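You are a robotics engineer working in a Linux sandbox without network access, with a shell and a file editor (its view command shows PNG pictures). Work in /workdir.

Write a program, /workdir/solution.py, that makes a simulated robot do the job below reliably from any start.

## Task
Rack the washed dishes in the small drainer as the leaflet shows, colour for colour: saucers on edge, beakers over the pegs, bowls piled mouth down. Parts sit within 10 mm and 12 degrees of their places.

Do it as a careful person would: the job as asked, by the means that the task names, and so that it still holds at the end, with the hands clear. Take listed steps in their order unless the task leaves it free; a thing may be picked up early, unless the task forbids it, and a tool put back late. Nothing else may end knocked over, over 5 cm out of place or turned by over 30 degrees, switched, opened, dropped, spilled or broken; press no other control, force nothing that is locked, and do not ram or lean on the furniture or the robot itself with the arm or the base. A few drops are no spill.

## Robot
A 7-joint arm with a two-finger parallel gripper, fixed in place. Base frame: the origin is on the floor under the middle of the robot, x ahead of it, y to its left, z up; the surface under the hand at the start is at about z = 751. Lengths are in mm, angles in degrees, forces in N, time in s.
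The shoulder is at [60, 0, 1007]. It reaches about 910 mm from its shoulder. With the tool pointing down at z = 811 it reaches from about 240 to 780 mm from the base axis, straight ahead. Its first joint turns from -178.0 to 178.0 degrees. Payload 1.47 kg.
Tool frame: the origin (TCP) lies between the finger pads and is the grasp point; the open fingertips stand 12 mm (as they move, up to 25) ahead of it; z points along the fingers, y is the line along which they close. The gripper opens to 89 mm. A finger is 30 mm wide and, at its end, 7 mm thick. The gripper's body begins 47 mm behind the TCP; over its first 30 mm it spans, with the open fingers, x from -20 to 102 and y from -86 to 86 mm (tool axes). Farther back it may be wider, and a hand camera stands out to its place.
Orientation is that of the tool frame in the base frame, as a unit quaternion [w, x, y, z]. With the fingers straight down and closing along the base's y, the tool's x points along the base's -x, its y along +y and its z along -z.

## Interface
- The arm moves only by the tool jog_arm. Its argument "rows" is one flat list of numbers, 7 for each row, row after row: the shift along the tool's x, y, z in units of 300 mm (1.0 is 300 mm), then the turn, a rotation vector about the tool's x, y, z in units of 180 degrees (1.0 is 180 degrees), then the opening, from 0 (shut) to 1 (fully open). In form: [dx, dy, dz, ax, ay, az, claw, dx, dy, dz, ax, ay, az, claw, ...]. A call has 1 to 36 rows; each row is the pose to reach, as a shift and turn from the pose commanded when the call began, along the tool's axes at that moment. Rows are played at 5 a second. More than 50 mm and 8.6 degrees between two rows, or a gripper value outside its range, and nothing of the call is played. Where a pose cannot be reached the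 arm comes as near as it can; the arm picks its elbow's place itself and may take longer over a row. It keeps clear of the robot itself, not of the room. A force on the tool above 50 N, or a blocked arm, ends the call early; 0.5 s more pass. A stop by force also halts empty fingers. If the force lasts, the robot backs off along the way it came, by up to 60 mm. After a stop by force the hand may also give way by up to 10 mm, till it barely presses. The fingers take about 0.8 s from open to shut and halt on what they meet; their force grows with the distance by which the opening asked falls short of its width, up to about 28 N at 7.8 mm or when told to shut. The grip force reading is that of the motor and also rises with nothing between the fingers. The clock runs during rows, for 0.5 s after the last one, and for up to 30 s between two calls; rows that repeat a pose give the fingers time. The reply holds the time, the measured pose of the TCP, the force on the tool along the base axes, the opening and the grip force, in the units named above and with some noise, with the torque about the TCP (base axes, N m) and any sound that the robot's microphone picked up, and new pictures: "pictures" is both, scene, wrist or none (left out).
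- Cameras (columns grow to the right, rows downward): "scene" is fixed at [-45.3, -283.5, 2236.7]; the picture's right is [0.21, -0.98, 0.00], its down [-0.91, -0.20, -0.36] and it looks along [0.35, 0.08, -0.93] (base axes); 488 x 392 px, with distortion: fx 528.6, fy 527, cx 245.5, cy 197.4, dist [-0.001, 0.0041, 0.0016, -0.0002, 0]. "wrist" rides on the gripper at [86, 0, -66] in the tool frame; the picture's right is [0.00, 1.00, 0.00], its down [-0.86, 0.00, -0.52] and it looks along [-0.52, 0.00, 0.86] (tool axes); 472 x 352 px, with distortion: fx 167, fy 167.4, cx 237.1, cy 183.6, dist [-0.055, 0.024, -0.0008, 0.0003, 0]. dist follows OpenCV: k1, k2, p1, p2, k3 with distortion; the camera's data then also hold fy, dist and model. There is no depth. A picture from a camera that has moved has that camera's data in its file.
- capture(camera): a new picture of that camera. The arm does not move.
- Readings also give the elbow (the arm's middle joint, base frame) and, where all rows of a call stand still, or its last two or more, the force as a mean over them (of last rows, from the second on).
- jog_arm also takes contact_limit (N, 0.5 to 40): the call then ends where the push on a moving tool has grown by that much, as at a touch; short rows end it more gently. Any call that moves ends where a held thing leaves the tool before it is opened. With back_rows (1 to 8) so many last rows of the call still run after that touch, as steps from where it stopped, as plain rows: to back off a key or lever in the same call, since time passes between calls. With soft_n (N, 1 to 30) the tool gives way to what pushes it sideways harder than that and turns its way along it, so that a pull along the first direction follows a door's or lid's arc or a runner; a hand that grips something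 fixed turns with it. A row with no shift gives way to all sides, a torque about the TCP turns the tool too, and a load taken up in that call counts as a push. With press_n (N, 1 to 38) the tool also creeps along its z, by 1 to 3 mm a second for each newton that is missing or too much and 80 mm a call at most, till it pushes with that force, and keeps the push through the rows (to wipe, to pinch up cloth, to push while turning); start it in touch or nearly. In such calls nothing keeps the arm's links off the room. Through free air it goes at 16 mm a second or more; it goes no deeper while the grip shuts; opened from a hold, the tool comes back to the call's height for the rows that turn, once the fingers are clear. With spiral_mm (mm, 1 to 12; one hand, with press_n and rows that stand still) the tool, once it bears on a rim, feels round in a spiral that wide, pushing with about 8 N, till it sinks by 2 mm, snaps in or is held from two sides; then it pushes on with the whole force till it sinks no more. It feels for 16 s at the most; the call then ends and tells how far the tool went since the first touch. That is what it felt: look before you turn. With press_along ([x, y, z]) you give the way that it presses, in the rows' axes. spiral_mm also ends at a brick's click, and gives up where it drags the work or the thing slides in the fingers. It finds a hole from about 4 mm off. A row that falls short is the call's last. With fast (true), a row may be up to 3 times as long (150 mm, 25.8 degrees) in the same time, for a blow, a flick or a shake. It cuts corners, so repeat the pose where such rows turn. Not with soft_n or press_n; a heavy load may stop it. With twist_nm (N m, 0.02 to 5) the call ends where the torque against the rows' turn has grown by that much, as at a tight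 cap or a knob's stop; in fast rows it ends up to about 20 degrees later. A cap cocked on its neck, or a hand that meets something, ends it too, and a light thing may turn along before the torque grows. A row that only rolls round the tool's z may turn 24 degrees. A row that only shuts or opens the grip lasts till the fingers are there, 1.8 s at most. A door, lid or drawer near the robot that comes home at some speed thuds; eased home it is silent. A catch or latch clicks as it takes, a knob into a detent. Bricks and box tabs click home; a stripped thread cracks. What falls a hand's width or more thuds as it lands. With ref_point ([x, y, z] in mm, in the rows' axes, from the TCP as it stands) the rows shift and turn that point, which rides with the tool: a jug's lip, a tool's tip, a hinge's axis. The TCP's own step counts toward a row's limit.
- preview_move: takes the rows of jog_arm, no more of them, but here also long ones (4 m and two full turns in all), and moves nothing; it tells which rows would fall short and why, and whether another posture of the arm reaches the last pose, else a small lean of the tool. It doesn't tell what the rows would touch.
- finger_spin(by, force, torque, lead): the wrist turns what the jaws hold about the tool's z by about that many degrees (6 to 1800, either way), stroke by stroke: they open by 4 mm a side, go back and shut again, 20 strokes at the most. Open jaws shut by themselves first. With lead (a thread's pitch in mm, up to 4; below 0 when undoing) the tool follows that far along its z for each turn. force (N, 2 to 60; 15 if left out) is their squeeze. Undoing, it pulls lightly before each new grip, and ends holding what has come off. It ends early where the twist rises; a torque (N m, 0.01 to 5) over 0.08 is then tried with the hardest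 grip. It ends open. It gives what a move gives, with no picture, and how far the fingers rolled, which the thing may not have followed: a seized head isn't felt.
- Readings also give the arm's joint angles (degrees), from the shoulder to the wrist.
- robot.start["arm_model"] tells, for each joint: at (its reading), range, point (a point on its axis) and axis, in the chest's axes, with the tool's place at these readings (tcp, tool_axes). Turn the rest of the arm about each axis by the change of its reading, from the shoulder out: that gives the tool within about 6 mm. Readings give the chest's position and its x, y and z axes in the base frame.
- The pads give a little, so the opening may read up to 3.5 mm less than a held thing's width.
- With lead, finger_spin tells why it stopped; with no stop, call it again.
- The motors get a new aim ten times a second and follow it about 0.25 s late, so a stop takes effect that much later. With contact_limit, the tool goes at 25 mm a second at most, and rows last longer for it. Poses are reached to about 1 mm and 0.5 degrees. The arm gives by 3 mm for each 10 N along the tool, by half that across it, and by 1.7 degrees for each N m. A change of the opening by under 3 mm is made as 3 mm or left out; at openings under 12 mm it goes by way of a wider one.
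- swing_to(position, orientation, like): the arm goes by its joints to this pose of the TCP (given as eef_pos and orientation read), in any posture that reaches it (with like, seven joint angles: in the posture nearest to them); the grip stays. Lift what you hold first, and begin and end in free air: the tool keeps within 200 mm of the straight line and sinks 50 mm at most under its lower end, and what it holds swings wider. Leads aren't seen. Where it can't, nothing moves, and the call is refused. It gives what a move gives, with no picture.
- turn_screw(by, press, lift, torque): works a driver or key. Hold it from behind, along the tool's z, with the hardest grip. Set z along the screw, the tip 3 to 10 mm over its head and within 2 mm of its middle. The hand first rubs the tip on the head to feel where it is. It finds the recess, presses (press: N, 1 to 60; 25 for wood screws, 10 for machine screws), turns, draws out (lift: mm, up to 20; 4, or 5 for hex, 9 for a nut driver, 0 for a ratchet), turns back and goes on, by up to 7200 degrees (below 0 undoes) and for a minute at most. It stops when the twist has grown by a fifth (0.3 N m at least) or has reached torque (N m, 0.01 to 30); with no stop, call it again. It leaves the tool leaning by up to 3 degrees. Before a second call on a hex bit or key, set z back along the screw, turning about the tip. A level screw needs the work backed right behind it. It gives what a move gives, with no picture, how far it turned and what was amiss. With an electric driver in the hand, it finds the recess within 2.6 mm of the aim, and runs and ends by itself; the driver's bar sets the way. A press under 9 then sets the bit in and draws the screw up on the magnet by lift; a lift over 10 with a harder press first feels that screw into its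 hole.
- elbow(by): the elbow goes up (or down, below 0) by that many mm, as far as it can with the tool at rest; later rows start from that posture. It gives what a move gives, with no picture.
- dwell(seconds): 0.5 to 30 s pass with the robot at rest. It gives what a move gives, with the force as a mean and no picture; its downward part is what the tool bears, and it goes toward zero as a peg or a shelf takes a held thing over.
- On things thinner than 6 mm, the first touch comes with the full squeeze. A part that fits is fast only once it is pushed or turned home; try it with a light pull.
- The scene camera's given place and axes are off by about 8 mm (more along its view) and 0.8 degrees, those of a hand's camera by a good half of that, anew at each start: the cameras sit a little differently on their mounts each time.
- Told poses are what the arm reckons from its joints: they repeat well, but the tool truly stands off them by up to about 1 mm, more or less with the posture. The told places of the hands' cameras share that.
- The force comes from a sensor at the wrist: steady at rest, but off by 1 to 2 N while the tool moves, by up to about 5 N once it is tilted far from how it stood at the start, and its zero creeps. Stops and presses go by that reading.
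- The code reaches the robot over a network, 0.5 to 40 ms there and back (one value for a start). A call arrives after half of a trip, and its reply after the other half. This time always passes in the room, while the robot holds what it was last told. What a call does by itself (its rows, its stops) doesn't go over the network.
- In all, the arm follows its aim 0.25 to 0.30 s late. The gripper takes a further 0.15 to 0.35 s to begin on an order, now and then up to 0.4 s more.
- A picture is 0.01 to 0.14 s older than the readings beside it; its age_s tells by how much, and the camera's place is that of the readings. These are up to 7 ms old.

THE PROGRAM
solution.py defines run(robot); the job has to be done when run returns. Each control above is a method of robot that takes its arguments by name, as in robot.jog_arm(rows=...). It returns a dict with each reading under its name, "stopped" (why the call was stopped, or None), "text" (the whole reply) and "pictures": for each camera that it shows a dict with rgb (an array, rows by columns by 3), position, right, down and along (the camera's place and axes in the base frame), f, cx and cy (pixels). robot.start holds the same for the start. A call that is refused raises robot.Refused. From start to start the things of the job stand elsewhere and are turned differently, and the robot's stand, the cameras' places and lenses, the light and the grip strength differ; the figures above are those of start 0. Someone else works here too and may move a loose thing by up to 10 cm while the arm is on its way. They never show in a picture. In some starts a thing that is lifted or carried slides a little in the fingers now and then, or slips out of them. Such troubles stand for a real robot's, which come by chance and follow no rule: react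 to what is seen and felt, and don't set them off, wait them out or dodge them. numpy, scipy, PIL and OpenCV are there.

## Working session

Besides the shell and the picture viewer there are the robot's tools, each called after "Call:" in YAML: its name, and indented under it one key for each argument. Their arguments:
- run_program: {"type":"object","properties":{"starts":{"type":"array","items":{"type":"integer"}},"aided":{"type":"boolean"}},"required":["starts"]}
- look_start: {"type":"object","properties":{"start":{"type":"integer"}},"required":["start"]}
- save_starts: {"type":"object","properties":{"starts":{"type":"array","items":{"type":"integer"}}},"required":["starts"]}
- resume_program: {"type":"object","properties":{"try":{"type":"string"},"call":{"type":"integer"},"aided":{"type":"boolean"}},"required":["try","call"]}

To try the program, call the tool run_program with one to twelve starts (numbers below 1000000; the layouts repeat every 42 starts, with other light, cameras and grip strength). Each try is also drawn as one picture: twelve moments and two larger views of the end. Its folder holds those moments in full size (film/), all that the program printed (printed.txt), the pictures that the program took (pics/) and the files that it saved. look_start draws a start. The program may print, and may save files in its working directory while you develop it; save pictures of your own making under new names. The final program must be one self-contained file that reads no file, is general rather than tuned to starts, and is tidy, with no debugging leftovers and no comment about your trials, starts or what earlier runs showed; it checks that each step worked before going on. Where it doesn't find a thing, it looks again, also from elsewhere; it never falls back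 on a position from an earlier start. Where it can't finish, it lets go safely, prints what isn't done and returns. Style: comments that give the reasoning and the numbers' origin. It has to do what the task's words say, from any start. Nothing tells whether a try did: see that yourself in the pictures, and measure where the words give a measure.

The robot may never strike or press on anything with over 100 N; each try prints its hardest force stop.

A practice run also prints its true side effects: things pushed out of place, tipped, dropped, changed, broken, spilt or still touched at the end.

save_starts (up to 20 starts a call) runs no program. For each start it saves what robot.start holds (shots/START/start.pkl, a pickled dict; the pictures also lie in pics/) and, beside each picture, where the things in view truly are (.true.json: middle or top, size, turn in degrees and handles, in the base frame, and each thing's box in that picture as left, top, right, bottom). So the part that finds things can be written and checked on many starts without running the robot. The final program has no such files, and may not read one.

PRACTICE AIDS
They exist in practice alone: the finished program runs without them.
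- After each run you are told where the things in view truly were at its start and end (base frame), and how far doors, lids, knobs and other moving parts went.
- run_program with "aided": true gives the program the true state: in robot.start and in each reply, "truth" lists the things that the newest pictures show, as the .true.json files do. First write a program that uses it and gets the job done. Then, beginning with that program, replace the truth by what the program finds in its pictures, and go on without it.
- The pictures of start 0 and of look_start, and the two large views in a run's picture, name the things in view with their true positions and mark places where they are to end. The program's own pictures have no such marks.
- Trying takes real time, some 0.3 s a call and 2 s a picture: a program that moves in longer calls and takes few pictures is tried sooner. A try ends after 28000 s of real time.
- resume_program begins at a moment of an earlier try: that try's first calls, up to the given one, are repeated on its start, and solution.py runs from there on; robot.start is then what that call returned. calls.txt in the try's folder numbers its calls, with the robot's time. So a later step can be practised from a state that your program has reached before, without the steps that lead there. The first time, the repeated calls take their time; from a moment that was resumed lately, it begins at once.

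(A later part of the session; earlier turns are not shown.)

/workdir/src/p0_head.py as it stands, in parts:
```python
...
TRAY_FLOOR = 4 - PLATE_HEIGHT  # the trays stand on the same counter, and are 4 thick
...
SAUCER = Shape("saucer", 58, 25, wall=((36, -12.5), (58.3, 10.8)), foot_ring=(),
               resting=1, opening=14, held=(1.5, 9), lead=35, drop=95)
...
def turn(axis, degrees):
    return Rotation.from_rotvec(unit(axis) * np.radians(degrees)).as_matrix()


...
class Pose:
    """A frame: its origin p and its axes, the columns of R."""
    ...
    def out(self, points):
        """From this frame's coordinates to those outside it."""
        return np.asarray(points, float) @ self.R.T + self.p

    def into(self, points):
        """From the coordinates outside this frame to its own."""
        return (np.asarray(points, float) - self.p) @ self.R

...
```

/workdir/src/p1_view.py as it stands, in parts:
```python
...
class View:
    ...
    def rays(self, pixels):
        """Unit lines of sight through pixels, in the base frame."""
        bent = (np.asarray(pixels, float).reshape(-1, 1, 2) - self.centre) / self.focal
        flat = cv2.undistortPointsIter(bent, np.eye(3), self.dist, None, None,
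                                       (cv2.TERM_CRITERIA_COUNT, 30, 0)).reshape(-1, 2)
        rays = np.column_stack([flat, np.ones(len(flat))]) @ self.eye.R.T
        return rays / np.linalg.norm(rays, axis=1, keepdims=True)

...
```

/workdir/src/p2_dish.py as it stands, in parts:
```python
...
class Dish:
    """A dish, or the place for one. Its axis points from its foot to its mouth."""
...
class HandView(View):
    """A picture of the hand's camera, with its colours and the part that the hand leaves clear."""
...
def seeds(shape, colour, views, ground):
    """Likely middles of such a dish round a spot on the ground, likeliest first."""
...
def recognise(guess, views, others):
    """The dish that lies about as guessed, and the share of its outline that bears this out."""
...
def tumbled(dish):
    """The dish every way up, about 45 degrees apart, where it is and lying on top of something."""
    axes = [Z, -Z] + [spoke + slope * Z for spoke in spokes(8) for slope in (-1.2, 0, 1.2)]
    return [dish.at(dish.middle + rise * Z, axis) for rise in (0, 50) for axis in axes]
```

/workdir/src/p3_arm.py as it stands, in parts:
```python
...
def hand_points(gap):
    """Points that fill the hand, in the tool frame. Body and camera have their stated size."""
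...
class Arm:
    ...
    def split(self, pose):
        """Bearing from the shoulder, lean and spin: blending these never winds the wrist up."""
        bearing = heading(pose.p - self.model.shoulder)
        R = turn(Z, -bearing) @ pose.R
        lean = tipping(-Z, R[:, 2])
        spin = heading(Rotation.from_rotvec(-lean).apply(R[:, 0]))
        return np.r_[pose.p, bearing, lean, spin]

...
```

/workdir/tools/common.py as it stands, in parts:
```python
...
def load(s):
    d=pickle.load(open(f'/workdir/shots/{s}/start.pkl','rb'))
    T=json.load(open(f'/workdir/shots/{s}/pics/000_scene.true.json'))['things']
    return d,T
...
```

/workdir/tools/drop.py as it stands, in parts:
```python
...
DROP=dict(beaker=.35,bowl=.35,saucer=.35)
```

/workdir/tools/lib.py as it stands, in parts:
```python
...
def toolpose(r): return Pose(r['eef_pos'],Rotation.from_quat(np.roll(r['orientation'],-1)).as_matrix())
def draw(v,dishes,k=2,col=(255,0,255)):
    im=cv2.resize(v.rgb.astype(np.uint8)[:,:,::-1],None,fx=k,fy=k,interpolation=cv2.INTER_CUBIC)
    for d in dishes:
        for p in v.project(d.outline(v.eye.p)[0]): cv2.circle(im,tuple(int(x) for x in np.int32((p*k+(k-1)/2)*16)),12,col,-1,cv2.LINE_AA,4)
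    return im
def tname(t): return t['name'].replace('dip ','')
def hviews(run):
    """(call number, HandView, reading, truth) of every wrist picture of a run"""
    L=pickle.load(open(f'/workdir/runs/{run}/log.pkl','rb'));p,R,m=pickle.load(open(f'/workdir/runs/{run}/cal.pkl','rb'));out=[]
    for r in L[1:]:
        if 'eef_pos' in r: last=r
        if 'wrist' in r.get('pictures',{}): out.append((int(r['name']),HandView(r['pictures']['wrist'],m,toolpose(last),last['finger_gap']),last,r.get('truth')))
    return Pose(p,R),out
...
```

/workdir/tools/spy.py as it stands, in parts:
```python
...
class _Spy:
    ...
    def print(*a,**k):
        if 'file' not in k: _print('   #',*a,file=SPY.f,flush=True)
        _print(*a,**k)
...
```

```bash
cd /workdir; grep -n -B3 -A2 'held thing left' runs/*/trace.txt | grep -v capture | cut -c1-230 | head -90; grep -c 'slipped out' runs/*/trace.txt | grep -v ':0'
```

```text
runs/019_start25/trace.txt-177-   . hover [ 0.5 -0.3 -0. ] 1.0 0.85
runs/019_start25/trace.txt-178-139 jog_a 3 t 205.2 [618.3, 11.0, 811.3] F [0.1, 0.1, 0.4] gap 53.5 0.0 J [9, 28, -9, 106, 6, 46, -2] 
runs/019_start25/trace.txt-179-140 jog_a 3 t 206.9 [618.3, 11.0, 812.0] F [0.0, 0.1, 0.2] gap 39.5 27.3 J [9, 28, -9, 106, 6, 46, -2] 
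runs/019_start25/trace.txt:180:141 jog_a 17 t 208.6 [611.9, 14.7, 932.3] F [-0.1, -0.1, 0.1] gap 14.8 1.9 J [10, 17, -10, 100, 3, 61, -1] stopped in row 6: the held thing left the tool; the commanded pose is now the measured one
runs/019_start25/trace.txt-181-142 jog_a 3 t 209.7 [611.9, 14.6, 932.4] F [0.0, -0.2, 0.2] gap 0.0 21.5 J [10, 17, -10, 100, 3, 62, -1] 
runs/019_start25/trace.txt:182:   # Setback: stopped in row 6: the held thing left the tool; the commanded pose is now the measured one
runs/019_start25/trace.txt-183-143 preview_move every row is in reach
runs/019_start25/trace.txt-184-144 jog_a 9 t 212.2 [545.7, 75.3, 1002.1] F [0.0, -0.5, -0.4] gap 0.0 21.5 J [21, -5, -5, 121, -22, 54, 24] 
--
runs/020_start28/trace.txt-173-   . hover [ 0.1 -0.5 -0. ] 1.0 0.9
runs/020_start28/trace.txt-174-137 jog_a 3 t 202.2 [570.7, 241.1, 812.0] F [0.1, 0.1, 0.5] gap 54.3 0.0 J [31, 28, -7, 104, 4, 46, -8] 
runs/020_start28/trace.txt-175-138 jog_a 3 t 203.9 [570.9, 240.8, 812.1] F [0.0, -0.1, 0.5] gap 40.8 27.4 J [31, 28, -7, 104, 4, 46, -8] 
runs/020_start28/trace.txt:176:139 jog_a 15 t 205.8 [511.1, 257.4, 921.9] F [-0.5, -0.6, 0.4] gap 23.9 1.6 J [34, 12, -5, 109, 1, 58, -5] stopped in row 7: the held thing left the tool; the commanded pose is now the measured one h
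runs/020_start28/trace.txt-177-140 jog_a 3 t 206.9 [511.2, 257.4, 922.0] F [-0.2, -0.1, 0.6] gap 0.0 22.0 J [34, 12, -5, 109, 1, 58, -5] 
runs/020_start28/trace.txt:178:   # Setback: stopped in row 7: the held thing left the tool; the commanded pose is now the measured one
runs/020_start28/trace.txt-179-141 preview_move every row is in reach
runs/020_start28/trace.txt-180-142 jog_a 9 t 209.3 [424.6, 279.3, 1002.6] F [0.4, 0.2, 0.1] gap 0.0 22.5 J [42, -11, 2, 127, -21, 54, 24] 
--
runs/020_start28/trace.txt-221-   . hover [ 0.4 -0.7 -0. ] 1.0 0.93
runs/020_start28/trace.txt-222-177 jog_a 3 t 250.5 [492.2, 168.2, 812.5] F [0.2, -0.6, 0.6] gap 53.6 0.1 J [30, 12, -9, 129, 3, 37, 3] 
runs/020_start28/trace.txt-223-178 jog_a 3 t 252.3 [492.6, 168.0, 812.5] F [0.0, -0.4, 0.4] gap 39.3 27.9 J [30, 13, -9, 129, 3, 38, 3] 
runs/020_start28/trace.txt:224:179 jog_a 13 t 253.7 [487.0, 174.7, 902.1] F [0.5, -0.2, 0.7] gap 0.0 18.0 J [31, 2, -9, 125, 0, 52, 5] stopped in row 5: the held thing left the tool; the commanded pose is now the measured one
runs/020_start28/trace.txt-225-180 jog_a 3 t 254.8 [487.1, 174.7, 902.0] F [0.4, -0.1, 0.6] gap 0.0 18.3 J [31, 2, -9, 125, 0, 52, 5] 
runs/020_start28/trace.txt:226:   # Setback: stopped in row 5: the held thing left the tool; the commanded pose is now the measured one
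runs/020_start28/trace.txt-227-181 preview_move every row is in reach
runs/020_start28/trace.txt-228-182 jog_a 9 t 257.2 [402.9, 208.4, 1003.2] F [0.4, 0.1, -0.2] gap 0.0 18.4 J [36, -22, 3, 137, -20, 56, 25] 
--
runs/020_start43/trace.txt-279-   . hover [ 0.4 -0.4 -0. ] 1.0 0.88
runs/020_start43/trace.txt-280-222 jog_a 3 t 308.8 [605.1, 155.3, 813.2] F [0.0, 0.0, 0.1] gap 54.4 0.1 J [45, 34, -33, 103, 23, 50, -14] 
runs/020_start43/trace.txt-281-223 jog_a 3 t 310.6 [605.2, 155.3, 813.4] F [0.0, 0.1, 0.2] gap 40.0 24.0 J [45, 34, -33, 103, 23, 50, -14] 
runs/020_start43/trace.txt:282:224 jog_a 18 t 312.0 [598.6, 158.7, 912.9] F [-0.1, -0.2, 0.0] gap 24.8 1.6 J [47, 24, -36, 99, 16, 61, -9] stopped in row 5: the held thing left the tool; the commanded pose is now the measured one
runs/020_start43/trace.txt-283-225 jog_a 3 t 313.2 [598.6, 158.8, 912.9] F [0.0, -0.1, 0.0] gap 0.0 18.5 J [47, 24, -36, 99, 16, 61, -9] 
runs/020_start43/trace.txt:284:   # Setback: stopped in row 5: the held thing left the tool; the commanded pose is now the measured one
runs/020_start43/trace.txt-285-226 preview_move every row is in reach
runs/020_start43/trace.txt-286-227 jog_a 9 t 315.6 [553.9, 80.7, 1003.5] F [0.1, 0.0, 0.1] gap 0.0 18.1 J [43, -4, -39, 119, 18, 53, -20] 
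--
runs/020_start44/trace.txt-128-   . hover [-0.3 -0.6  0. ] 1.0 1.0
runs/020_start44/trace.txt-129-101 jog_a 3 t 149.3 [464.4, -448.8, 814.3] F [0.4, 0.2, 0.1] gap 75.5 0.0 J [-39, 35, -10, 93, 7, 51, -7] 
runs/020_start44/trace.txt-130-102 jog_a 3 t 151.1 [464.5, -448.9, 814.6] F [0.4, 0.3, 0.1] gap 57.9 27.6 J [-39, 35, -10, 93, 7, 51, -7] 
runs/020_start44/trace.txt:131:103 jog_a 8 t 152.7 [464.6, -436.5, 924.2] F [1.5, 0.0, -0.4] gap 12.8 1.7 J [-38, 26, -11, 89, 5, 64, -6] stopped in row 5: the held thing left the tool; the commanded pose is now the measured one
runs/020_start44/trace.txt-132-104 jog_a 3 t 153.9 [464.6, -436.5, 924.2] F [0.2, 0.2, 0.2] gap 0.0 22.4 J [-38, 26, -11, 89, 5, 64, -6] 
runs/020_start44/trace.txt-133-   # Setback: TEST DROP blue beaker at 5/18 [411.  49. 156.]
--
runs/020_start44/trace.txt-262-   . hover [-0.4 -0.9 -0. ] 1.0 0.89
runs/020_start44/trace.txt-263-210 jog_a 3 t 295.4 [353.4, -424.2, 810.3] F [0.2, 0.0, 0.0] gap 54.4 0.0 J [-32, 23, -23, 116, 12, 43, -4] 
runs/020_start44/trace.txt-264-211 jog_a 3 t 297.7 [353.6, -424.4, 810.6] F [0.3, -0.3, -0.2] gap 40.6 27.7 J [-32, 23, -23, 116, 12, 42, -4] 
runs/020_start44/trace.txt:265:212 jog_a 18 t 299.3 [354.3, -386.3, 910.3] F [0.1, 0.0, -0.4] gap 29.4 0.0 J [-28, 7, -25, 119, 3, 54, 1] stopped in row 6: the held thing left the tool; the commanded pose is now the measured one
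runs/020_start44/trace.txt-266-213 jog_a 3 t 300.5 [354.4, -386.3, 910.4] F [0.3, -0.1, -0.1] gap 0.0 20.8 J [-28, 7, -25, 118, 3, 54, 1] 
runs/020_start44/trace.txt:267:   # Setback: stopped in row 6: the held thing left the tool; the commanded pose is now the measured one
runs/020_start44/trace.txt-268-214 preview_move every row is in reach
runs/020_start44/trace.txt-269-215 jog_a 9 t 302.9 [265.7, -372.6, 1001.4] F [0.1, -0.4, -0.1] gap 0.0 20.9 J [-33, -21, -32, 133, 8, 52, -14] 
--
runs/022_start47/trace.txt-252-   . hover [0.3 0.4 0. ] 1.0 0.82
runs/022_start47/trace.txt-253-208 jog_a 3 t 303.5 [656.7, 222.0, 798.1] F [-0.2, -0.3, -0.8] gap 76.0 0.0 J [22, 55, 4, 60, -16, 77, 14] 
runs/022_start47/trace.txt-254-209 jog_a 3 t 305.1 [656.6, 222.3, 798.5] F [1.1, -1.6, -0.1] gap 65.7 27.7 J [22, 55, 4, 60, -16, 77, 14] 
runs/022_start47/trace.txt:255:210 jog_a 19 t 307.2 [669.7, 197.1, 868.5] F [-0.1, 0.0, -0.8] gap 0.0 18.5 J [17, 48, 5, 60, -11, 80, 13] stopped in row 6: the held thing left the tool; the commanded pose is now the measured one
runs/022_start47/trace.txt-256-211 jog_a 3 t 308.4 [669.7, 197.1, 868.7] F [0.1, -0.4, -0.5] gap 0.0 22.5 J [17, 48, 5, 60, -11, 80, 13] 
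runs/022_start47/trace.txt:257:   # Setback: stopped in row 6: the held thing left the tool; the commanded pose is now the measured one
runs/022_start47/trace.txt-258-212 preview_move every row is in reach
runs/022_start47/trace.txt-259-213 jog_a 10 t 311.1 [588.2, 236.6, 1011.6] F [0.2, 0.1, -0.6] gap 0.0 23.2 J [23, 10, 7, 101, -22, 58, 20] 
--
runs/024_start52/trace.txt-245-   . hover [ 0.2 -0.6 -0. ] 1.0 0.86
runs/024_start52/trace.txt-246-198 jog_a 3 t 300.0 [644.2, 30.0, 818.2] F [0.1, 0.0, 0.0] gap 54.0 0.1 J [5, 31, -2, 98, 2, 49, 1] 
runs/024_start52/trace.txt-247-199 jog_a 3 t 301.5 [643.9, 30.5, 818.4] F [0.0, 0.0, -0.2] gap 40.5 27.6 J [5, 31, -3, 99, 1, 49, 1] 
runs/024_start52/trace.txt:248:200 jog_a 17 t 302.9 [643.6, 30.6, 927.2] F [0.0, 0.2, -0.4] gap 8.0 2.6 J [5, 23, -3, 92, 1, 63, 2] stopped in row 5: the held thing left the tool; the commanded pose is now the measured one
runs/024_start52/trace.txt-249-201 jog_a 3 t 304.0 [644.0, 30.7, 927.3] F [0.1, 0.2, -0.2] gap 0.0 23.1 J [5, 23, -3, 92, 1, 63, 2] 
runs/024_start52/trace.txt:250:   # Setback: stopped in row 5: the held thing left the tool; the commanded pose is now the measured one
runs/024_start52/trace.txt-251-202 preview_move every row is in reach
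runs/024_start52/trace.txt-252-203 jog_a 9 t 306.4 [582.3, -35.3, 1008.8] F [-1.5, -0.1, -0.2] gap 0.0 23.0 J [-5, 0, -5, 114, 21, 55, -22] 
```

```bash
cd /workdir && n=$(grep -n 'fell short of its aim' runs/024_start56/trace.txt | head -1 | cut -d: -f1); sed -n "$((n-22)),$((n+50))p" runs/024_start56/trace.txt | cut -c1-300
```

```text
157 jog_a 9 t 237.0 [470.2, -113.3, 999.8] F [0.4, 0.4, 0.0] gap 0.0 22.9 J [14, -18, -20, 132, -29, 58, 31] 
158 capture wrist
159 jog_a 10 t 239.6 [420.2, -227.4, 999.5] F [0.3, 0.2, 0.4] gap 0.0 22.6 J [17, -29, -51, 134, -6, 52, -3] 
160 capture wrist
161 swing 0 t 241.6 [420.6, -227.1, 999.3] F [0.0, 0.0, 0.5] gap 0.0 22.8 J [-38, -17, -1, 133, 21, 55, -25] 
   . found blue beaker ([281.5, 181.5, 15.3], [-0.35, -0.93, -0.03]) 0.96
162 jog_a 1 t 247.0 [420.0, -226.6, 1016.2] F [-0.1, 0.1, 0.2] gap 0.0 22.2 J [-38, -18, -1, 131, 21, 57, -24] 
163 swing 0 t 248.6 [397.0, -35.9, 1016.2] F [-0.2, 0.0, 0.2] gap 0.0 22.6 J [-6, -27, 0, 134, 0, 72, 0] 
164 preview_move every row is in reach
165 jog_a 9 t 251.1 [339.2, 32.0, 999.3] F [0.3, 0.2, -0.1] gap 0.0 22.2 J [-1, -51, 18, 154, -5, 65, 17] 
166 capture wrist
167 jog_a 11 t 253.9 [326.1, -91.5, 999.7] F [0.1, -0.1, 0.3] gap 0.0 22.8 J [-5, -52, -22, 154, 0, 64, -13] 
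168 capture wrist
   . ring 1.0
   . ring 1.0
169 preview_move every row is in reach
170 jog_a 14 t 257.4 [588.7, -202.8, 999.7] F [0.2, 0.7, 0.0] gap 0.0 23.0 J [-4, 8, -10, 105, -19, 55, 19] 
171 capture wrist
172 jog_a 10 t 260.1 [530.6, -314.1, 999.7] F [0.2, 0.3, 0.2] gap 0.0 22.5 J [-24, 8, -16, 105, 24, 56, -23] 
173 capture wrist
174 preview_move every row is in reach
175 jog_a 15 t 265.6 [667.4, -270.1, 845.8] F [-6.7, 0.9, 11.7] gap 76.0 0.0 J [-6, 65, -20, 41, -11, 87, 3] 
   # Setback: the arm fell short of its aim
176 preview_move every row is in reach
177 jog_a 11 t 268.4 [635.5, -185.7, 992.5] F [0.3, 0.3, -0.2] gap 76.0 0.1 J [4, 19, -19, 92, -12, 60, 13] 
   # Setback: the arm fell short of its aim
178 jog_a 2 t 269.4 [635.5, -185.9, 1016.4] F [0.3, 0.5, -0.2] gap 76.0 0.1 J [4, 19, -19, 89, -12, 64, 12] 
179 swing 0 t 271.1 [396.4, -36.1, 1016.3] F [0.1, 0.2, 0.2] gap 76.0 0.1 J [-5, -27, 0, 134, 0, 72, 0] 
180 preview_move every row is in reach
181 jog_a 9 t 273.6 [326.7, -91.3, 999.6] F [0.2, -0.2, 0.5] gap 76.0 0.0 J [-10, -50, -18, 154, 5, 65, -18] 
182 capture wrist
183 jog_a 11 t 276.4 [339.3, 33.0, 999.4] F [0.2, 0.2, 0.1] gap 76.0 0.0 J [-6, -52, 22, 154, 0, 64, 13] 
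184 capture wrist
   . ring 1.0
   . ring 1.0
185 preview_move every row is in reach
186 jog_a 16 t 280.4 [589.0, -203.7, 999.7] F [0.3, 0.3, 0.1] gap 76.0 0.1 J [-30, 9, 16, 105, -24, 56, 23] 
187 capture wrist
188 jog_a 10 t 283.0 [531.5, -314.8, 1000.2] F [0.2, 0.1, 0.4] gap 76.0 0.0 J [-49, 8, 10, 105, 19, 55, -19] 
189 capture wrist
190 preview_move every row is in reach
191 jog_a 15 t 287.6 [667.1, -269.5, 845.9] F [-6.8, 0.5, 11.9] gap 76.0 0.0 J [-14, 64, 1, 40, -29, 90, 9] 
   # Setback: the arm fell short of its aim
192 preview_move every row is in reach
193 jog_a 11 t 290.5 [634.8, -185.5, 992.2] F [0.2, 0.4, 0.1] gap 76.0 0.0 J [-18, 18, 7, 92, -22, 61, 19] 
   # Setback: the arm fell short of its aim
194 jog_a 2 t 291.5 [634.5, -185.6, 1016.4] F [0.2, 0.3, 0.0] gap 76.0 0.1 J [-18, 17, 7, 89, -22, 65, 18] 
195 swing 0 t 293.2 [396.8, -35.6, 1016.9] F [-0.2, -0.1, 0.6] gap 76.0 0.1 J [-6, -27, 0, 134, 0, 72, 0] 
196 preview_move every row is in reach
197 jog_a 9 t 295.6 [339.4, 32.3, 999.4] F [0.3, 0.4, 0.2] gap 76.0 0.1 J [-1, -50, 18, 154, -4, 65, 17] 
198 capture wrist
199 jog_a 11 t 298.5 [325.8, -91.7, 999.4] F [0.1, 0.2, 0.3] gap 76.0 0.0 J [-5, -52, -22, 154, 0, 64, -13] 
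200 capture wrist
   . ring 1.0
   . ring 1.0
201 preview_move every row is in reach
202 jog_a 14 t 302.0 [587.5, -204.8, 998.8] F [0.1, 0.6, -0.1] gap 76.0 0.1 J [-5, 8, -10, 105, -19, 55, 19] 
203 capture wrist
204 jog_a 10 t 304.7 [529.7, -314.8, 999.6] F [0.2, 0.2, 0.3] gap 76.0 0.0 J [-24, 8, -16, 105, 23, 56, -22] 
205 capture wrist
206 preview_move every row is in reach
207 jog_a 15 t 309.4 [666.6, -270.9, 846.0] F [-6.6, 0.7, 11.7] gap 76.0 0.1 J [-7, 65, -19, 39, -11, 88, 4] 
   # Setback: the arm fell short of its aim
208 preview_move every row is in reach
209 jog_a 11 t 312.3 [634.2, -187.1, 992.2] F [0.0, 0.4, -0.1] gap 76.0 0.2 J [4, 19, -19, 93, -12, 60, 13] 
   # Setback: the arm fell short of its aim
210 jog_a 2 t 313.3 [634.1, -187.2, 1016.5] F [0.3, 0.3, 0.0] gap 76.0 0.0 J [4, 18, -19, 90, -12, 63, 12] 
211 swing 0 t 314.9 [396.6, -36.1, 1016.4] F [0.2, 0.2, 0.4] gap 76.0 0.0 J [-6, -27, 0, 134, 0, 72, 0] 
212 preview_move every row is in reach
213 jog_a 9 t 317.4 [326.0, -90.8, 999.3] F [0.4, 0.3, 0.1] gap 76.0 0.0 J [-11, -51, -17, 154, 5, 64, -17] 
214 capture wrist
215 jog_a 11 t 320.2 [339.8, 32.7, 999.5] F [0.2, 0.5, 0.2] gap 76.0 0.1 J [-6, -52, 22, 154, 0, 64, 13] 
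216 capture wrist
```

View /workdir/runs/024_start54/film.png

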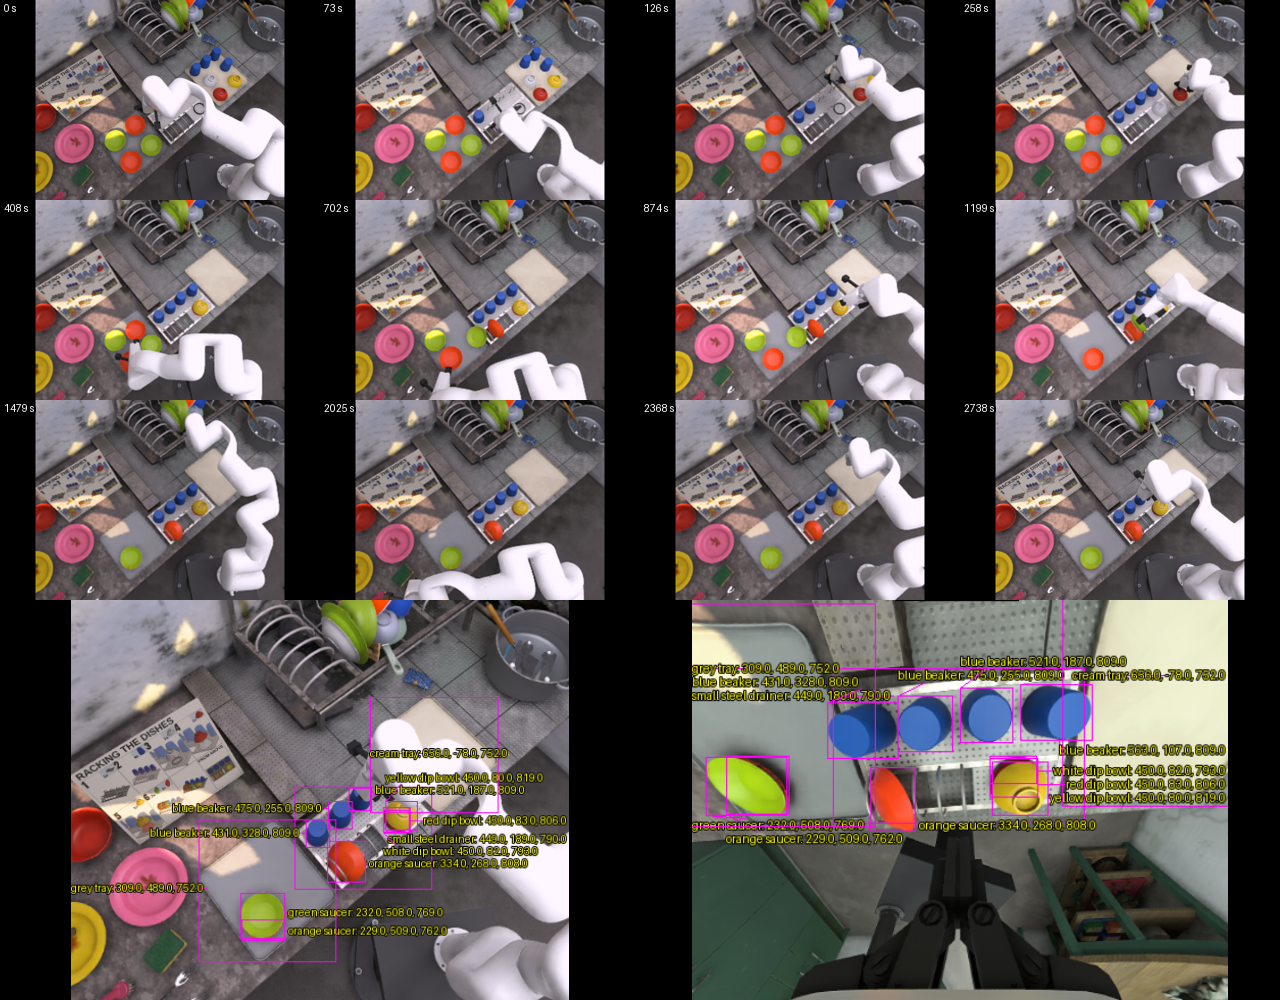

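```bash
cd /workdir && n=$(grep -n 'TEST DROP green saucer at 17' runs/024_start54/trace.txt | head -1 | cut -d: -f1); sed -n "$((n-3)),$((n+190))p" runs/024_start54/trace.txt | grep -E '^ |TOUCH' | cut -c1-200 | head -50
cd tools && python - <<'EOF'
from lib import *
D,V=hviews('024_start54')
import re
tr=open('/workdir/runs/024_start54/trace.txt').read().split('\n')
i=[k for k,l in enumerate(tr) if 'TEST DROP green saucer at 17' in l][0]
n0=int(tr[i-1].split()[0]);print(n0)
ims=[]
for n,v,r,t in V:
    if n>n0 and len(ims)<4:
        ims.append(draw(v,[],1))
        if len(ims)==1: print([(tname(x),D.into(x['centre']).round().tolist(),x.get('tilt')) for x in t if 'saucer' in x['name']])
L=pickle.load(open('/workdir/runs/024_start56/log.pkl','rb'))
print(L[175]['text'])
D,V=hviews('024_start56')
P=toolpose(L[175]);print(D.into(P.p).round(),(D.R.T@P.R).round(2))
H=D.into(P.out(hand_points(76)));print(H[np.argsort(-H[:,1])[:3]].round(), H[H[:,1]>260][:,2].min())
print([(x['name'],D.into(x['centre']).round().tolist(),x.get('size')) for x in L[173]['truth'] if 'centre' in x and not any(s in x['name'] for s in ('saucer','beaker','dip'))])
ims+= [draw(v,[],1) for n,v,r,t in V if n in (171,173)]
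cv2.imwrite('/workdir/v/a1.png',np.vstack([np.hstack(ims[:3]),np.hstack(ims[3:])]))
EOF
```

```text
   # Setback: TEST DROP green saucer at 17/31 [-164.  -76.  221.]
   . track orange saucer ([-131.7, -59.3, 45.2], [1.0, -0.01, 0.01]) 1.0 0.16
   . found green saucer ([-204.1, -24.2, 3.1], [-0.32, 0.02, 0.95]) 0.97
   . track orange saucer ([-131.7, -59.3, 45.2], [1.0, -0.01, 0.01]) 1.0 0.16
   . found orange saucer ([-100.2, -58.8, 35.7], [-0.8, -0.07, 0.59]) 0.79
   . hover [ 0.4 -0.8 -0. ] 0.88 0.88
   . in hand [0.1 0.8 0.3] [0.4 0.3 0.3] 0.71 1.0
349 jog_a 4 t 510.4 [337.2, 262.2, 927.4] F [0.3, 3.3, -1.4] gap 5.1 25.4 J [36, -7, -16, 139, 47, 68, -37] stopped in row 2: TOUCH
   . in hand [-0.5 -0.3  2.3] [ 0.8 -0.2 -0.2] 0.69 0.8
   . in hand [ 0.3  0.3 -1.1] [-0.1  0.1  0.1] 0.69 0.98
354 jog_a 4 t 515.1 [336.5, 261.6, 929.6] F [-0.9, 3.5, -0.6] gap 5.1 25.1 J [35, -8, -15, 140, 46, 67, -36] stopped in row 2: TOUCH
   . in hand [-0.2 -0.4  1.8] [ 0.8 -0.1 -0.1] 0.72 0.79
   . in hand [ 0.   0.4 -1.9] [-0.6  0.1  0.1] 0.69 1.0
359 jog_a 4 t 519.9 [337.0, 262.0, 928.9] F [-0.3, 4.0, -1.3] gap 5.1 25.5 J [34, -8, -14, 139, 46, 67, -36] stopped in row 2: TOUCH
   . in hand [-0.  -0.7  2.9] [ 0.6 -0.2 -0.2] 0.72 0.76
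364 jog_a 4 t 533.0 [150.1, 522.6, 781.6] F [0.5, 0.0, 1.4] gap 4.8 25.5 J [74, 42, 26, 97, -58, 78, 54] stopped in row 4: TOUCH
   # Setback: the orange saucer doesn't go down into its place
   . found orange saucer ([-393.4, -42.9, -7.1], [0.01, 0.0, 1.0]) 1.0
   . track orange saucer ([-102.6, -60.1, 35.4], [-0.82, -0.02, 0.57]) 1.0 0.43
   . track orange saucer ([-102.6, -60.1, 35.4], [-0.82, -0.02, 0.57]) 1.0 0.43
   . found orange saucer ([-87.3, -58.4, 60.1], [0.03, -0.01, -1.0]) 0.68
   . hover [ 0.8 -0.4 -0. ] 0.86 0.92
   . in hand [-0.2  0.4  3.5] [ 0.6 -0.6 -0.6] 0.71 0.98
399 jog_a 4 t 589.8 [339.3, 259.4, 931.1] F [1.0, 1.5, -0.7] gap 4.8 25.2 J [87, -21, -64, 141, 32, 56, -25] stopped in row 2: TOUCH
   . in hand [-0.5 -0.2  3.5] [ 1.  -0.3 -0.3] 0.71 0.83
   . in hand [-0.   0.2 -0.4] [-0.2 -0.1 -0.1] 0.72 1.0
404 jog_a 4 t 594.6 [340.2, 257.8, 931.0] F [-0.1, 1.9, 0.2] gap 5.1 26.0 J [84, -20, -61, 142, 32, 56, -24] stopped in row 2: TOUCH
   . in hand [-0.7 -1.   4.1] [ 0.7 -0.3 -0.2] 0.71 0.73
   . in hand [ 0.8  1.3 -3.8] [-0.8  0.3  0.3] 0.72 1.0
409 jog_a 4 t 599.5 [339.7, 259.1, 931.3] F [-0.4, 2.9, -1.5] gap 4.8 25.7 J [84, -20, -61, 142, 32, 56, -24] stopped in row 2: TOUCH
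   . in hand [-0.8 -0.7  2.9] [ 0.9 -0.2 -0.2] 0.72 0.83
414 jog_a 4 t 613.0 [154.1, 520.2, 782.3] F [0.4, -0.9, 2.4] gap 4.8 25.4 J [100, 38, -5, 100, -41, 65, 45] stopped in row 4: TOUCH
   # Setback: the orange saucer doesn't go down into its place
   . found orange saucer ([-388.5, -40.2, -7.4], [0.01, 0.0, 1.0]) 1.0
   . track orange saucer ([-84.8, -59.4, 58.8], [0.06, -0.02, -1.0]) 0.96 0.33
   . track orange saucer ([-84.8, -59.4, 58.8], [0.06, -0.02, -1.0]) 0.96 0.33
   . found orange saucer ([-341.4, -26.1, 41.9], [-0.96, -0.28, 0.02]) 0.61
   . track orange saucer ([-344.2, -28.4, 42.9], [-0.96, -0.29, 0.02]) 1.0 0.17
   . track orange saucer ([-344.2, -28.4, 42.9], [-0.96, -0.29, 0.02]) 1.0 0.17
   . hover [ 0.  -0.4 -0. ] 0.88 0.9
   . in hand [-0.   1.1  0.7] [0.6 0.4 0.4] 0.72 0.98
458 jog_a 4 t 684.4 [337.1, 261.5, 928.0] F [-0.2, 3.0, -1.2] gap 5.1 25.5 J [60, -9, -39, 139, 44, 65, -35] stopped in row 2: TOUCH
   . in hand [-0.8 -0.3  2.9] [ 1.  -0.5 -0.5] 0.71 0.8
   . in hand [ 0.4  0.3 -1.4] [-0.2  0.1  0.1] 0.71 1.0
463 jog_a 4 t 689.1 [337.8, 261.2, 930.8] F [-0.5, 2.8, -0.7] gap 5.8 25.9 J [59, -10, -37, 140, 43, 64, -33] stopped in row 2: TOUCH
   . in hand [-0.5 -0.4  2.4] [ 0.9 -0.1 -0.1] 0.72 0.81
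   . in hand [ 0.5  0.5 -2.7] [-0.8  0.   0. ] 0.71 0.98
468 jog_a 4 t 693.8 [338.1, 261.4, 933.3] F [-0.2, 3.2, 0.0] gap 5.1 25.5 J [58, -11, -36, 140, 43, 64, -33] stopped in row 2: TOUCH
   . in hand [-0.5 -0.4  1.9] [ 0.7 -0.2 -0.2] 0.69 0.8bash:  6311 Killed                     python - <<'EOF'
from lib import *
D,V=hviews('024_start54')
import re
tr=open('/workdir/runs/024_start54/trace.txt').read().split('\n')
i=[k for k,l in enumerate(tr) if 'TEST DROP green saucer at 17' in l][0]
n0=int(tr[i-1].split()[0]);print(n0)
ims=[]
for n,v,r,t in V:
    if n>n0 and len(ims)<4:
        ims.append(draw(v,[],1))
        if len(ims)==1: print([(tname(x),D.into(x['centre']).round().tolist(),x.get('tilt')) for x in t if 'saucer' in x['name']])
L=pickle.load(open('/workdir/runs/024_start56/log.pkl','rb'))
print(L[175]['text'])
D,V=hviews('024_start56')
P=toolpose(L[175]);print(D.into(P.p).round(),(D.R.T@P.R).round(2))
H=D.into(P.out(hand_points(76)));print(H[np.argsort(-H[:,1])[:3]].round(), H[H[:,1]>260][:,2].min())
print([(x['name'],D.into(x['centre']).round().tolist(),x.get('size')) for x in L[173]['truth'] if 'centre' in x and not any(s in x['name'] for s in ('saucer','beaker','dip'))])
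ims+= [draw(v,[],1) for n,v,r,t in V if n in (171,173)]
cv2.imwrite('/workdir/v/a1.png',np.vstack([np.hstack(ims[:3]),np.hstack(ims[3:])]))
EOF
```

View /workdir/v/a1.png

```text
The path /workdir/v/a1.png does not exist. Please provide a valid path.
```

```bash
cd /workdir/tools && python - <<'EOF'
from lib import *
def cal(run): return Pose(*pickle.load(open(f'/workdir/runs/{run}/cal.pkl','rb'))[:2])
tr=open('/workdir/runs/024_start54/trace.txt').read().split('\n')
i=[k for k,l in enumerate(tr) if 'TEST DROP green saucer at 17' in l][0]
n0=int(tr[i-1].split()[0]);print(n0)
L=pickle.load(open('/workdir/runs/024_start54/log.pkl','rb'));D=cal('024_start54')
C=[r for r in L[n0:] if r['call']=='capture'][:4]
ims=[np.ascontiguousarray(r['pictures']['wrist']['rgb'][:,:,::-1]) for r in C]
print([(tname(x),D.into(x['centre']).round().tolist(),x.get('tilt')) for x in C[0]['truth'] if 'saucer' in x['name']])
del L,C
L=pickle.load(open('/workdir/runs/024_start56/log.pkl','rb'));D=cal('024_start56')
print(L[175]['text'])
P=toolpose(L[175]);print(D.into(P.p).round(),(D.R.T@P.R).round(2))
H=D.into(P.out(hand_points(76)));print(H[np.argsort(-H[:,1])[:3]].round(), H[np.argsort(H[:,2])[:3]].round())
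print([(x['name'],D.into(x['centre']).round().tolist(),x.get('size')) for x in L[173]['truth'] if 'centre' in x and not any(s in x['name'] for s in ('saucer','beaker','dip'))])
ims+= [np.ascontiguousarray(L[n]['pictures']['wrist']['rgb'][:,:,::-1]) for n in (171,173)]
cv2.imwrite('/workdir/v/a1.png',np.vstack([np.hstack(ims[:3]),np.hstack(ims[3:])]))
EOF
```

```text
318
[('orange saucer', [-397.0, -45.0, -8.0], 0), ('green saucer', [-204.0, -24.0, 3.0], 19), ('orange saucer', [-114.0, -59.0, 44.0], 118), ('green saucer', [-400.0, 108.0, -8.0], 0)]
time_s: 265.6
eef_pos: [667.4, -270.1, 845.8]
orientation: [0.238, 0.948, -0.163, -0.136]
contact_force: [-6.7, 0.9, 11.7]
mean force: [-6.46, 0.94, 11.85]
moment: [-0.01, -1.52, 0.11]
finger_gap: 76.0
finger_force: 0.0
joint angles: [-6.5, 65.1, -20.0, 41.5, -11.1, 87.7, 3.9]
elbow: [342.9, -49.9, 1086.0]
joints allow a turn about the tool's z of: [180.0, -180.0]
chest position: [-0.3, 0.2, 1007.2]
chest axes: [[1.0, 0.0, 0.0005], [0.0, 1.0, -0.0001], [-0.0005, 0.0001, 1.0]]
[270. 234.  79.] [[ 0.5   0.79  0.35]
 [ 0.85 -0.36 -0.39]
 [-0.18  0.5  -0.85]]
[[169. 386. 261.]
 [240. 386. 127.]
 [178. 382. 267.]] [[248. 256.  40.]
 [246. 252.  41.]
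 [250. 256.  41.]]
[('small steel drainer', [-0.0, 0.0, 21.0], [350.0, 212.0, 89.0]), ('cream tray', [339.0, 37.0, -17.0], [280.0, 320.0, 13.0]), ('blue scouring sponge', [490.0, 265.0, -14.0], None), ('small white bowl', [434.0, 423.0, 152.0], [114.0, 114.0, 52.0]), ('green plate', [308.0, 473.0, 132.0], [214.0, 214.0, 35.0])]
```

View /workdir/v/a1.png

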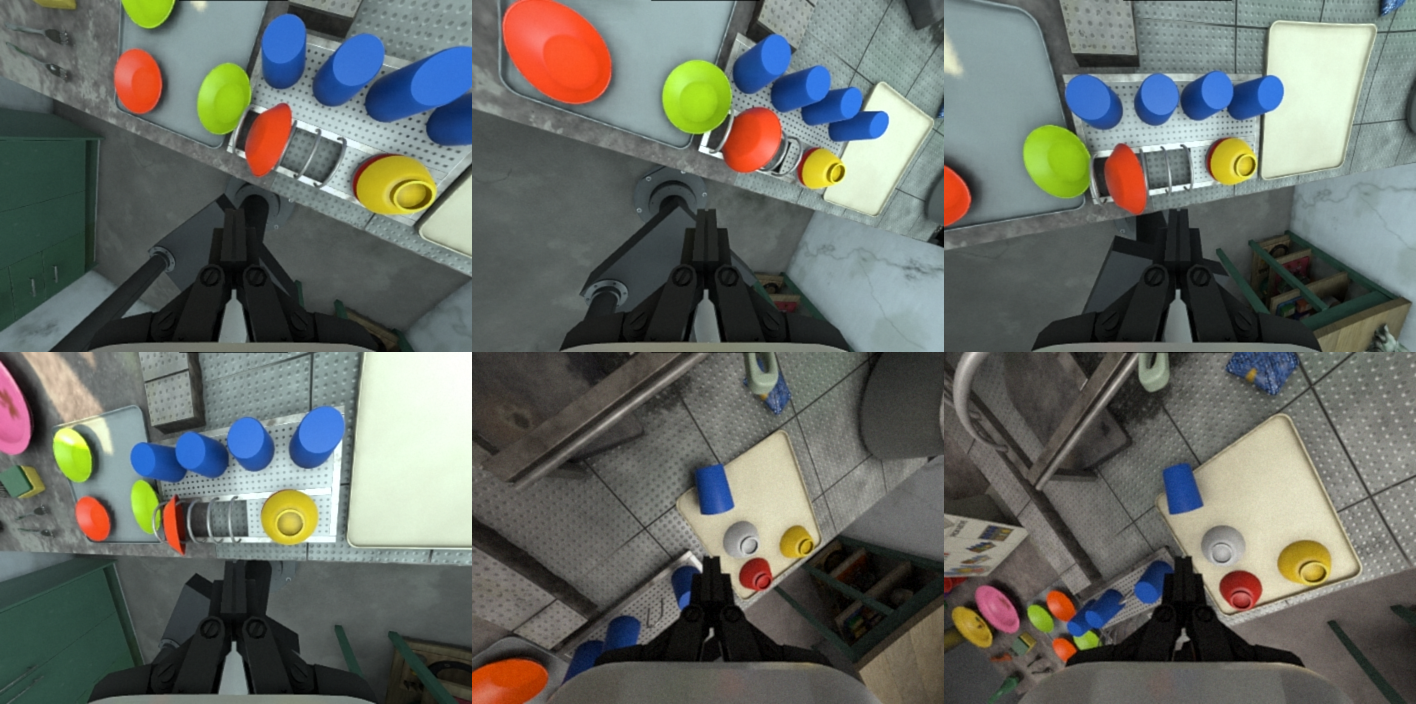

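```bash
cd /workdir/tools && cat >> lib.py <<'EOF'
def some_views(run,ns):
    L=pickle.load(open(f'/workdir/runs/{run}/log.pkl','rb'));p,R,m=pickle.load(open(f'/workdir/runs/{run}/cal.pkl','rb'));out=[]
    for r in L[1:]:
        if 'eef_pos' in r: last=r
        if int(r['name']) in ns and 'wrist' in r.get('pictures',{}): out.append((int(r['name']),HandView(r['pictures']['wrist'],m,toolpose(last),last['finger_gap']),last,r.get('truth')))
    return Pose(p,R),out
EOF
python - <<'EOF'
from lib import *
import json
D,V=some_views('024_start56',(171,173))
# the big rack's upper front rail, as a line in each picture; it runs along the drainer's x
for (n,v,r,t),px in zip(V,([(500-472,480-352),(690-472,360-352)],[(1030-944,470-352),(1130-944,358-352)])):
    e=D.into(v.eye.p);d=v.rays(px)@D.R
    print(n,e.round(),[[ (e+q*(z-e[2])/q[2])[:2].round().tolist() for z in (60,90,120,150)] for q in d])
rows=[]
for s in range(30):
    T=[]
    for f in glob.glob(f'/workdir/shots/{s}/pics/*.true.json'):
        j=json.load(open(f));T+=j if isinstance(j,list) else j.get('things',[])
    dr=[t for t in T if 'drainer' in t['name'] and 'leaflet' not in t['name']]
    if not dr: continue
    if s==0: print(dr[0], sorted({t['name'] for t in T}))
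    k=[k for k in dr[0] if 'yaw' in k or 'turn' in k][0]
    F=Pose(np.array(dr[0]['centre'])-21*Z,turn(Z,dr[0][k]))
    print(s,sorted({(t['name'],tuple(F.into(t['centre']).round().astype(int).tolist())) for t in T if 'centre' in t and not any(w in t['name'] for w in ('saucer','beaker','dip','tray','steel dr'))}))
EOF
```

```text
171 [211. 236. 321.] [[[63.0, 348.0], [80.0, 335.0], [97.0, 323.0], [114.0, 310.0]], [[337.0, 338.0], [323.0, 326.0], [308.0, 314.0], [294.0, 303.0]]]
173 [352. 134. 322.] [[[51.0, 390.0], [85.0, 361.0], [120.0, 331.0], [154.0, 302.0]], [[334.0, 364.0], [336.0, 337.0], [338.0, 311.0], [340.0, 285.0]]]
{'name': 'small steel drainer', 'centre': [364.0, -153.0, 796.0], 'size': [350.0, 212.0, 89.0], 'yaw': -101.0, 'tilt': 0, 'foot_top_z': [751.0, 840.0], 'box': [229, 93, 436, 217]} ['blue beaker', 'cream tray', 'green saucer', 'orange saucer', 'red dip bowl', 'small steel drainer', 'white dip bowl', 'yellow dip bowl']
0 []
1 []
2 []
3 []
4 [('blue scouring sponge', (491, 263, -15))]
5 []
6 []
7 []
8 []
9 []
10 []
11 []
12 []
13 []
14 []
15 []
16 []
17 []
18 []
19 []
20 [('fork', (-690, -23, -13)), ('sponge', (-640, 67, -8))]
21 []
22 []
23 []
24 []
25 []
26 []
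27 []
28 []
29 []
```

```bash
cd /workdir/tools && python - <<'EOF'
from lib import *
D,V=some_views('024_start54',range(319,333))
print([n for n,*_ in V])
for pair in (V[:2],V[2:4]):
    views=[v for _,v,_,_ in pair]
    def show(tag,r): print(tag,D.into(r[0].middle).round(1),(r[0].axis@D.R).round(2),round(r[-1],2))
    true=Dish(SAUCER,'orange',D.out([-114,-59,44]),D.R@[.88,0,-.47])
    show('truth',recognise(true,views,[]))
    old=Dish(SAUCER,'orange',D.out([-133,-58,45.5]),D.R@X)
    show('old',recognise(old,views,[]))
    t=time.time()
    F=sorted((recognise(g,views,[]) for g in tumbled(old)),key=lambda f:-f[1])
    for f in F[:4]: show(' tumbled old',f)
    ground=np.array([*D.p[:2],D.p[2]+TRAY_FLOOR])
    print([D.into(m).round().tolist() for m in seeds(SAUCER,'orange',views,ground)],time.time()-t)
EOF
```

```text
[321, 323, 328, 330]
truth [-113.6  -59.    44.1] [ 0.89 -0.02 -0.45] 0.9
old [-116.   -60.8   34.6] [1.   0.04 0.03] 0.45
 tumbled old [-116.1  -58.9   44.8] [ 0.76  0.07 -0.65] 0.43
 tumbled old [-114.3  -73.1   94.1] [-0.5   0.31 -0.81] 0.41
 tumbled old [-115.5  -64.6   37.9] [0.99 0.17 0.02] 0.35
 tumbled old [-112.4  -56.9   42.2] [-0.63 -0.18  0.76] 0.32
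[[-102.0, -64.0, -7.0], [-111.0, -1.0, -7.0], [-97.0, -128.0, -7.0], [-50.0, -25.0, -7.0]] 1.172151803970337
truth [-114.   -58.7   44.3] [ 0.89 -0.02 -0.46] 0.91
old [-117.8  -59.5   28.2] [ 1.    0.04 -0.  ] 0.41
 tumbled old [-115.3  -67.8   32.6] [0.97 0.26 0.01] 0.41
 tumbled old [-123.4  -64.5   37.8] [ 0.64  0.05 -0.76] 0.4
 tumbled old [-116.8  -68.9   47.8] [-0.54  0.31  0.78] 0.36
 tumbled old [-112.4  -49.3   47.8] [-0.62 -0.13  0.77] 0.35
[[-137.0, -69.0, -7.0], [-147.0, -134.0, -7.0], [-137.0, -5.0, -7.0]] 1.3414223194122314
```

```bash
cd /workdir/tools && python - <<'EOF'
from lib import *
L=pickle.load(open('/workdir/runs/024_start50/log.pkl','rb'));D=Pose(*pickle.load(open('/workdir/runs/024_start50/cal.pkl','rb'))[:2])
seen={}
for r in L[1:]:
    if 'eef_pos' in r: last=r
    if r['call']=='capture':
        p=D.into(last['eef_pos'])
        if p[0]>380 or (p[0]>200 and p[1]>150): seen.setdefault(tuple((p[:2]//40).tolist()),(int(r['name']),p.round().tolist()))
print(list(seen.values()))
th={}
for r in L[1:]:
    for t in r.get('truth') or []:
        if 'centre' in t and not any(w in t['name'] for w in ('saucer','beaker','dip')): th[t['name'],tuple(t['centre'])]=(D.into(t['centre']).round().tolist(),t.get('size'))
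for k,v in th.items(): print(k[0],v)
ns=[v[0] for v in seen.values()][:6]
ims=[cv2.putText(np.ascontiguousarray(L[n]['pictures']['wrist']['rgb'][:,:,::-1]),str(n),(5,345),0,.6,(0,255,255),2) for n in ns]
cv2.imwrite('/workdir/v/a1.png',np.vstack([np.hstack(ims[:3]),np.hstack(ims[3:])]))
EOF
```

```text
[(80, [420.0, 36.0, 96.0]), (100, [435.0, 47.0, 233.0]), (103, [407.0, 121.0, 89.0]), (137, [245.0, 150.0, 232.0]), (258, [394.0, -165.0, 234.0]), (261, [394.0, -75.0, 73.0]), (381, [478.0, -6.0, 208.0]), (383, [551.0, -93.0, 209.0]), (491, [508.0, -60.0, 233.0]), (528, [228.0, 169.0, 209.0]), (543, [470.0, 59.0, 233.0]), (545, [557.0, -31.0, 233.0]), (597, [470.0, 32.0, 234.0]), (599, [554.0, -60.0, 234.0])]
small steel drainer ([-0.0, -0.0, 21.0], [350.0, 212.0, 89.0])
cream tray ([332.0, 26.0, -17.0], [280.0, 320.0, 13.0])
grey tray ([-330.0, 36.0, -17.0], [280.0, 300.0, 13.0])
sponge ([-641.0, 71.0, -8.0], None)
fork ([-690.0, -19.0, -13.0], [195.0, 25.0, 22.0])
fork ([-700.0, -79.0, -13.0], [195.0, 25.0, 22.0])
blue scouring sponge ([489.0, 267.0, -14.0], None)
small white bowl ([433.0, 425.0, 152.0], [114.0, 114.0, 52.0])
green plate ([308.0, 474.0, 132.0], [214.0, 214.0, 35.0])
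small white plate ([292.0, 474.0, 117.0], [174.0, 174.0, 34.0])
green bowl ([345.0, 479.0, 161.0], [169.0, 169.0, 69.0])
flat grinding stone ([154.0, 473.0, -9.0], [183.0, 305.0, 30.0])
mint green pan ([427.0, 413.0, 114.0], [366.0, 208.0, 57.0])
steel wok turner ([767.0, 155.0, 77.0], [317.0, 76.0, 19.0])
big wash pot ([806.0, 67.0, 39.0], [284.0, 359.0, 126.0])
pink plate ([-580.0, 241.0, -6.0], [214.0, 209.0, 35.0])
drainer leaflet ([-360.0, 453.0, 102.0], [370.0, 183.0, 248.0])
green plate ([308.0, 474.0, 131.0], [214.0, 214.0, 35.0])
```

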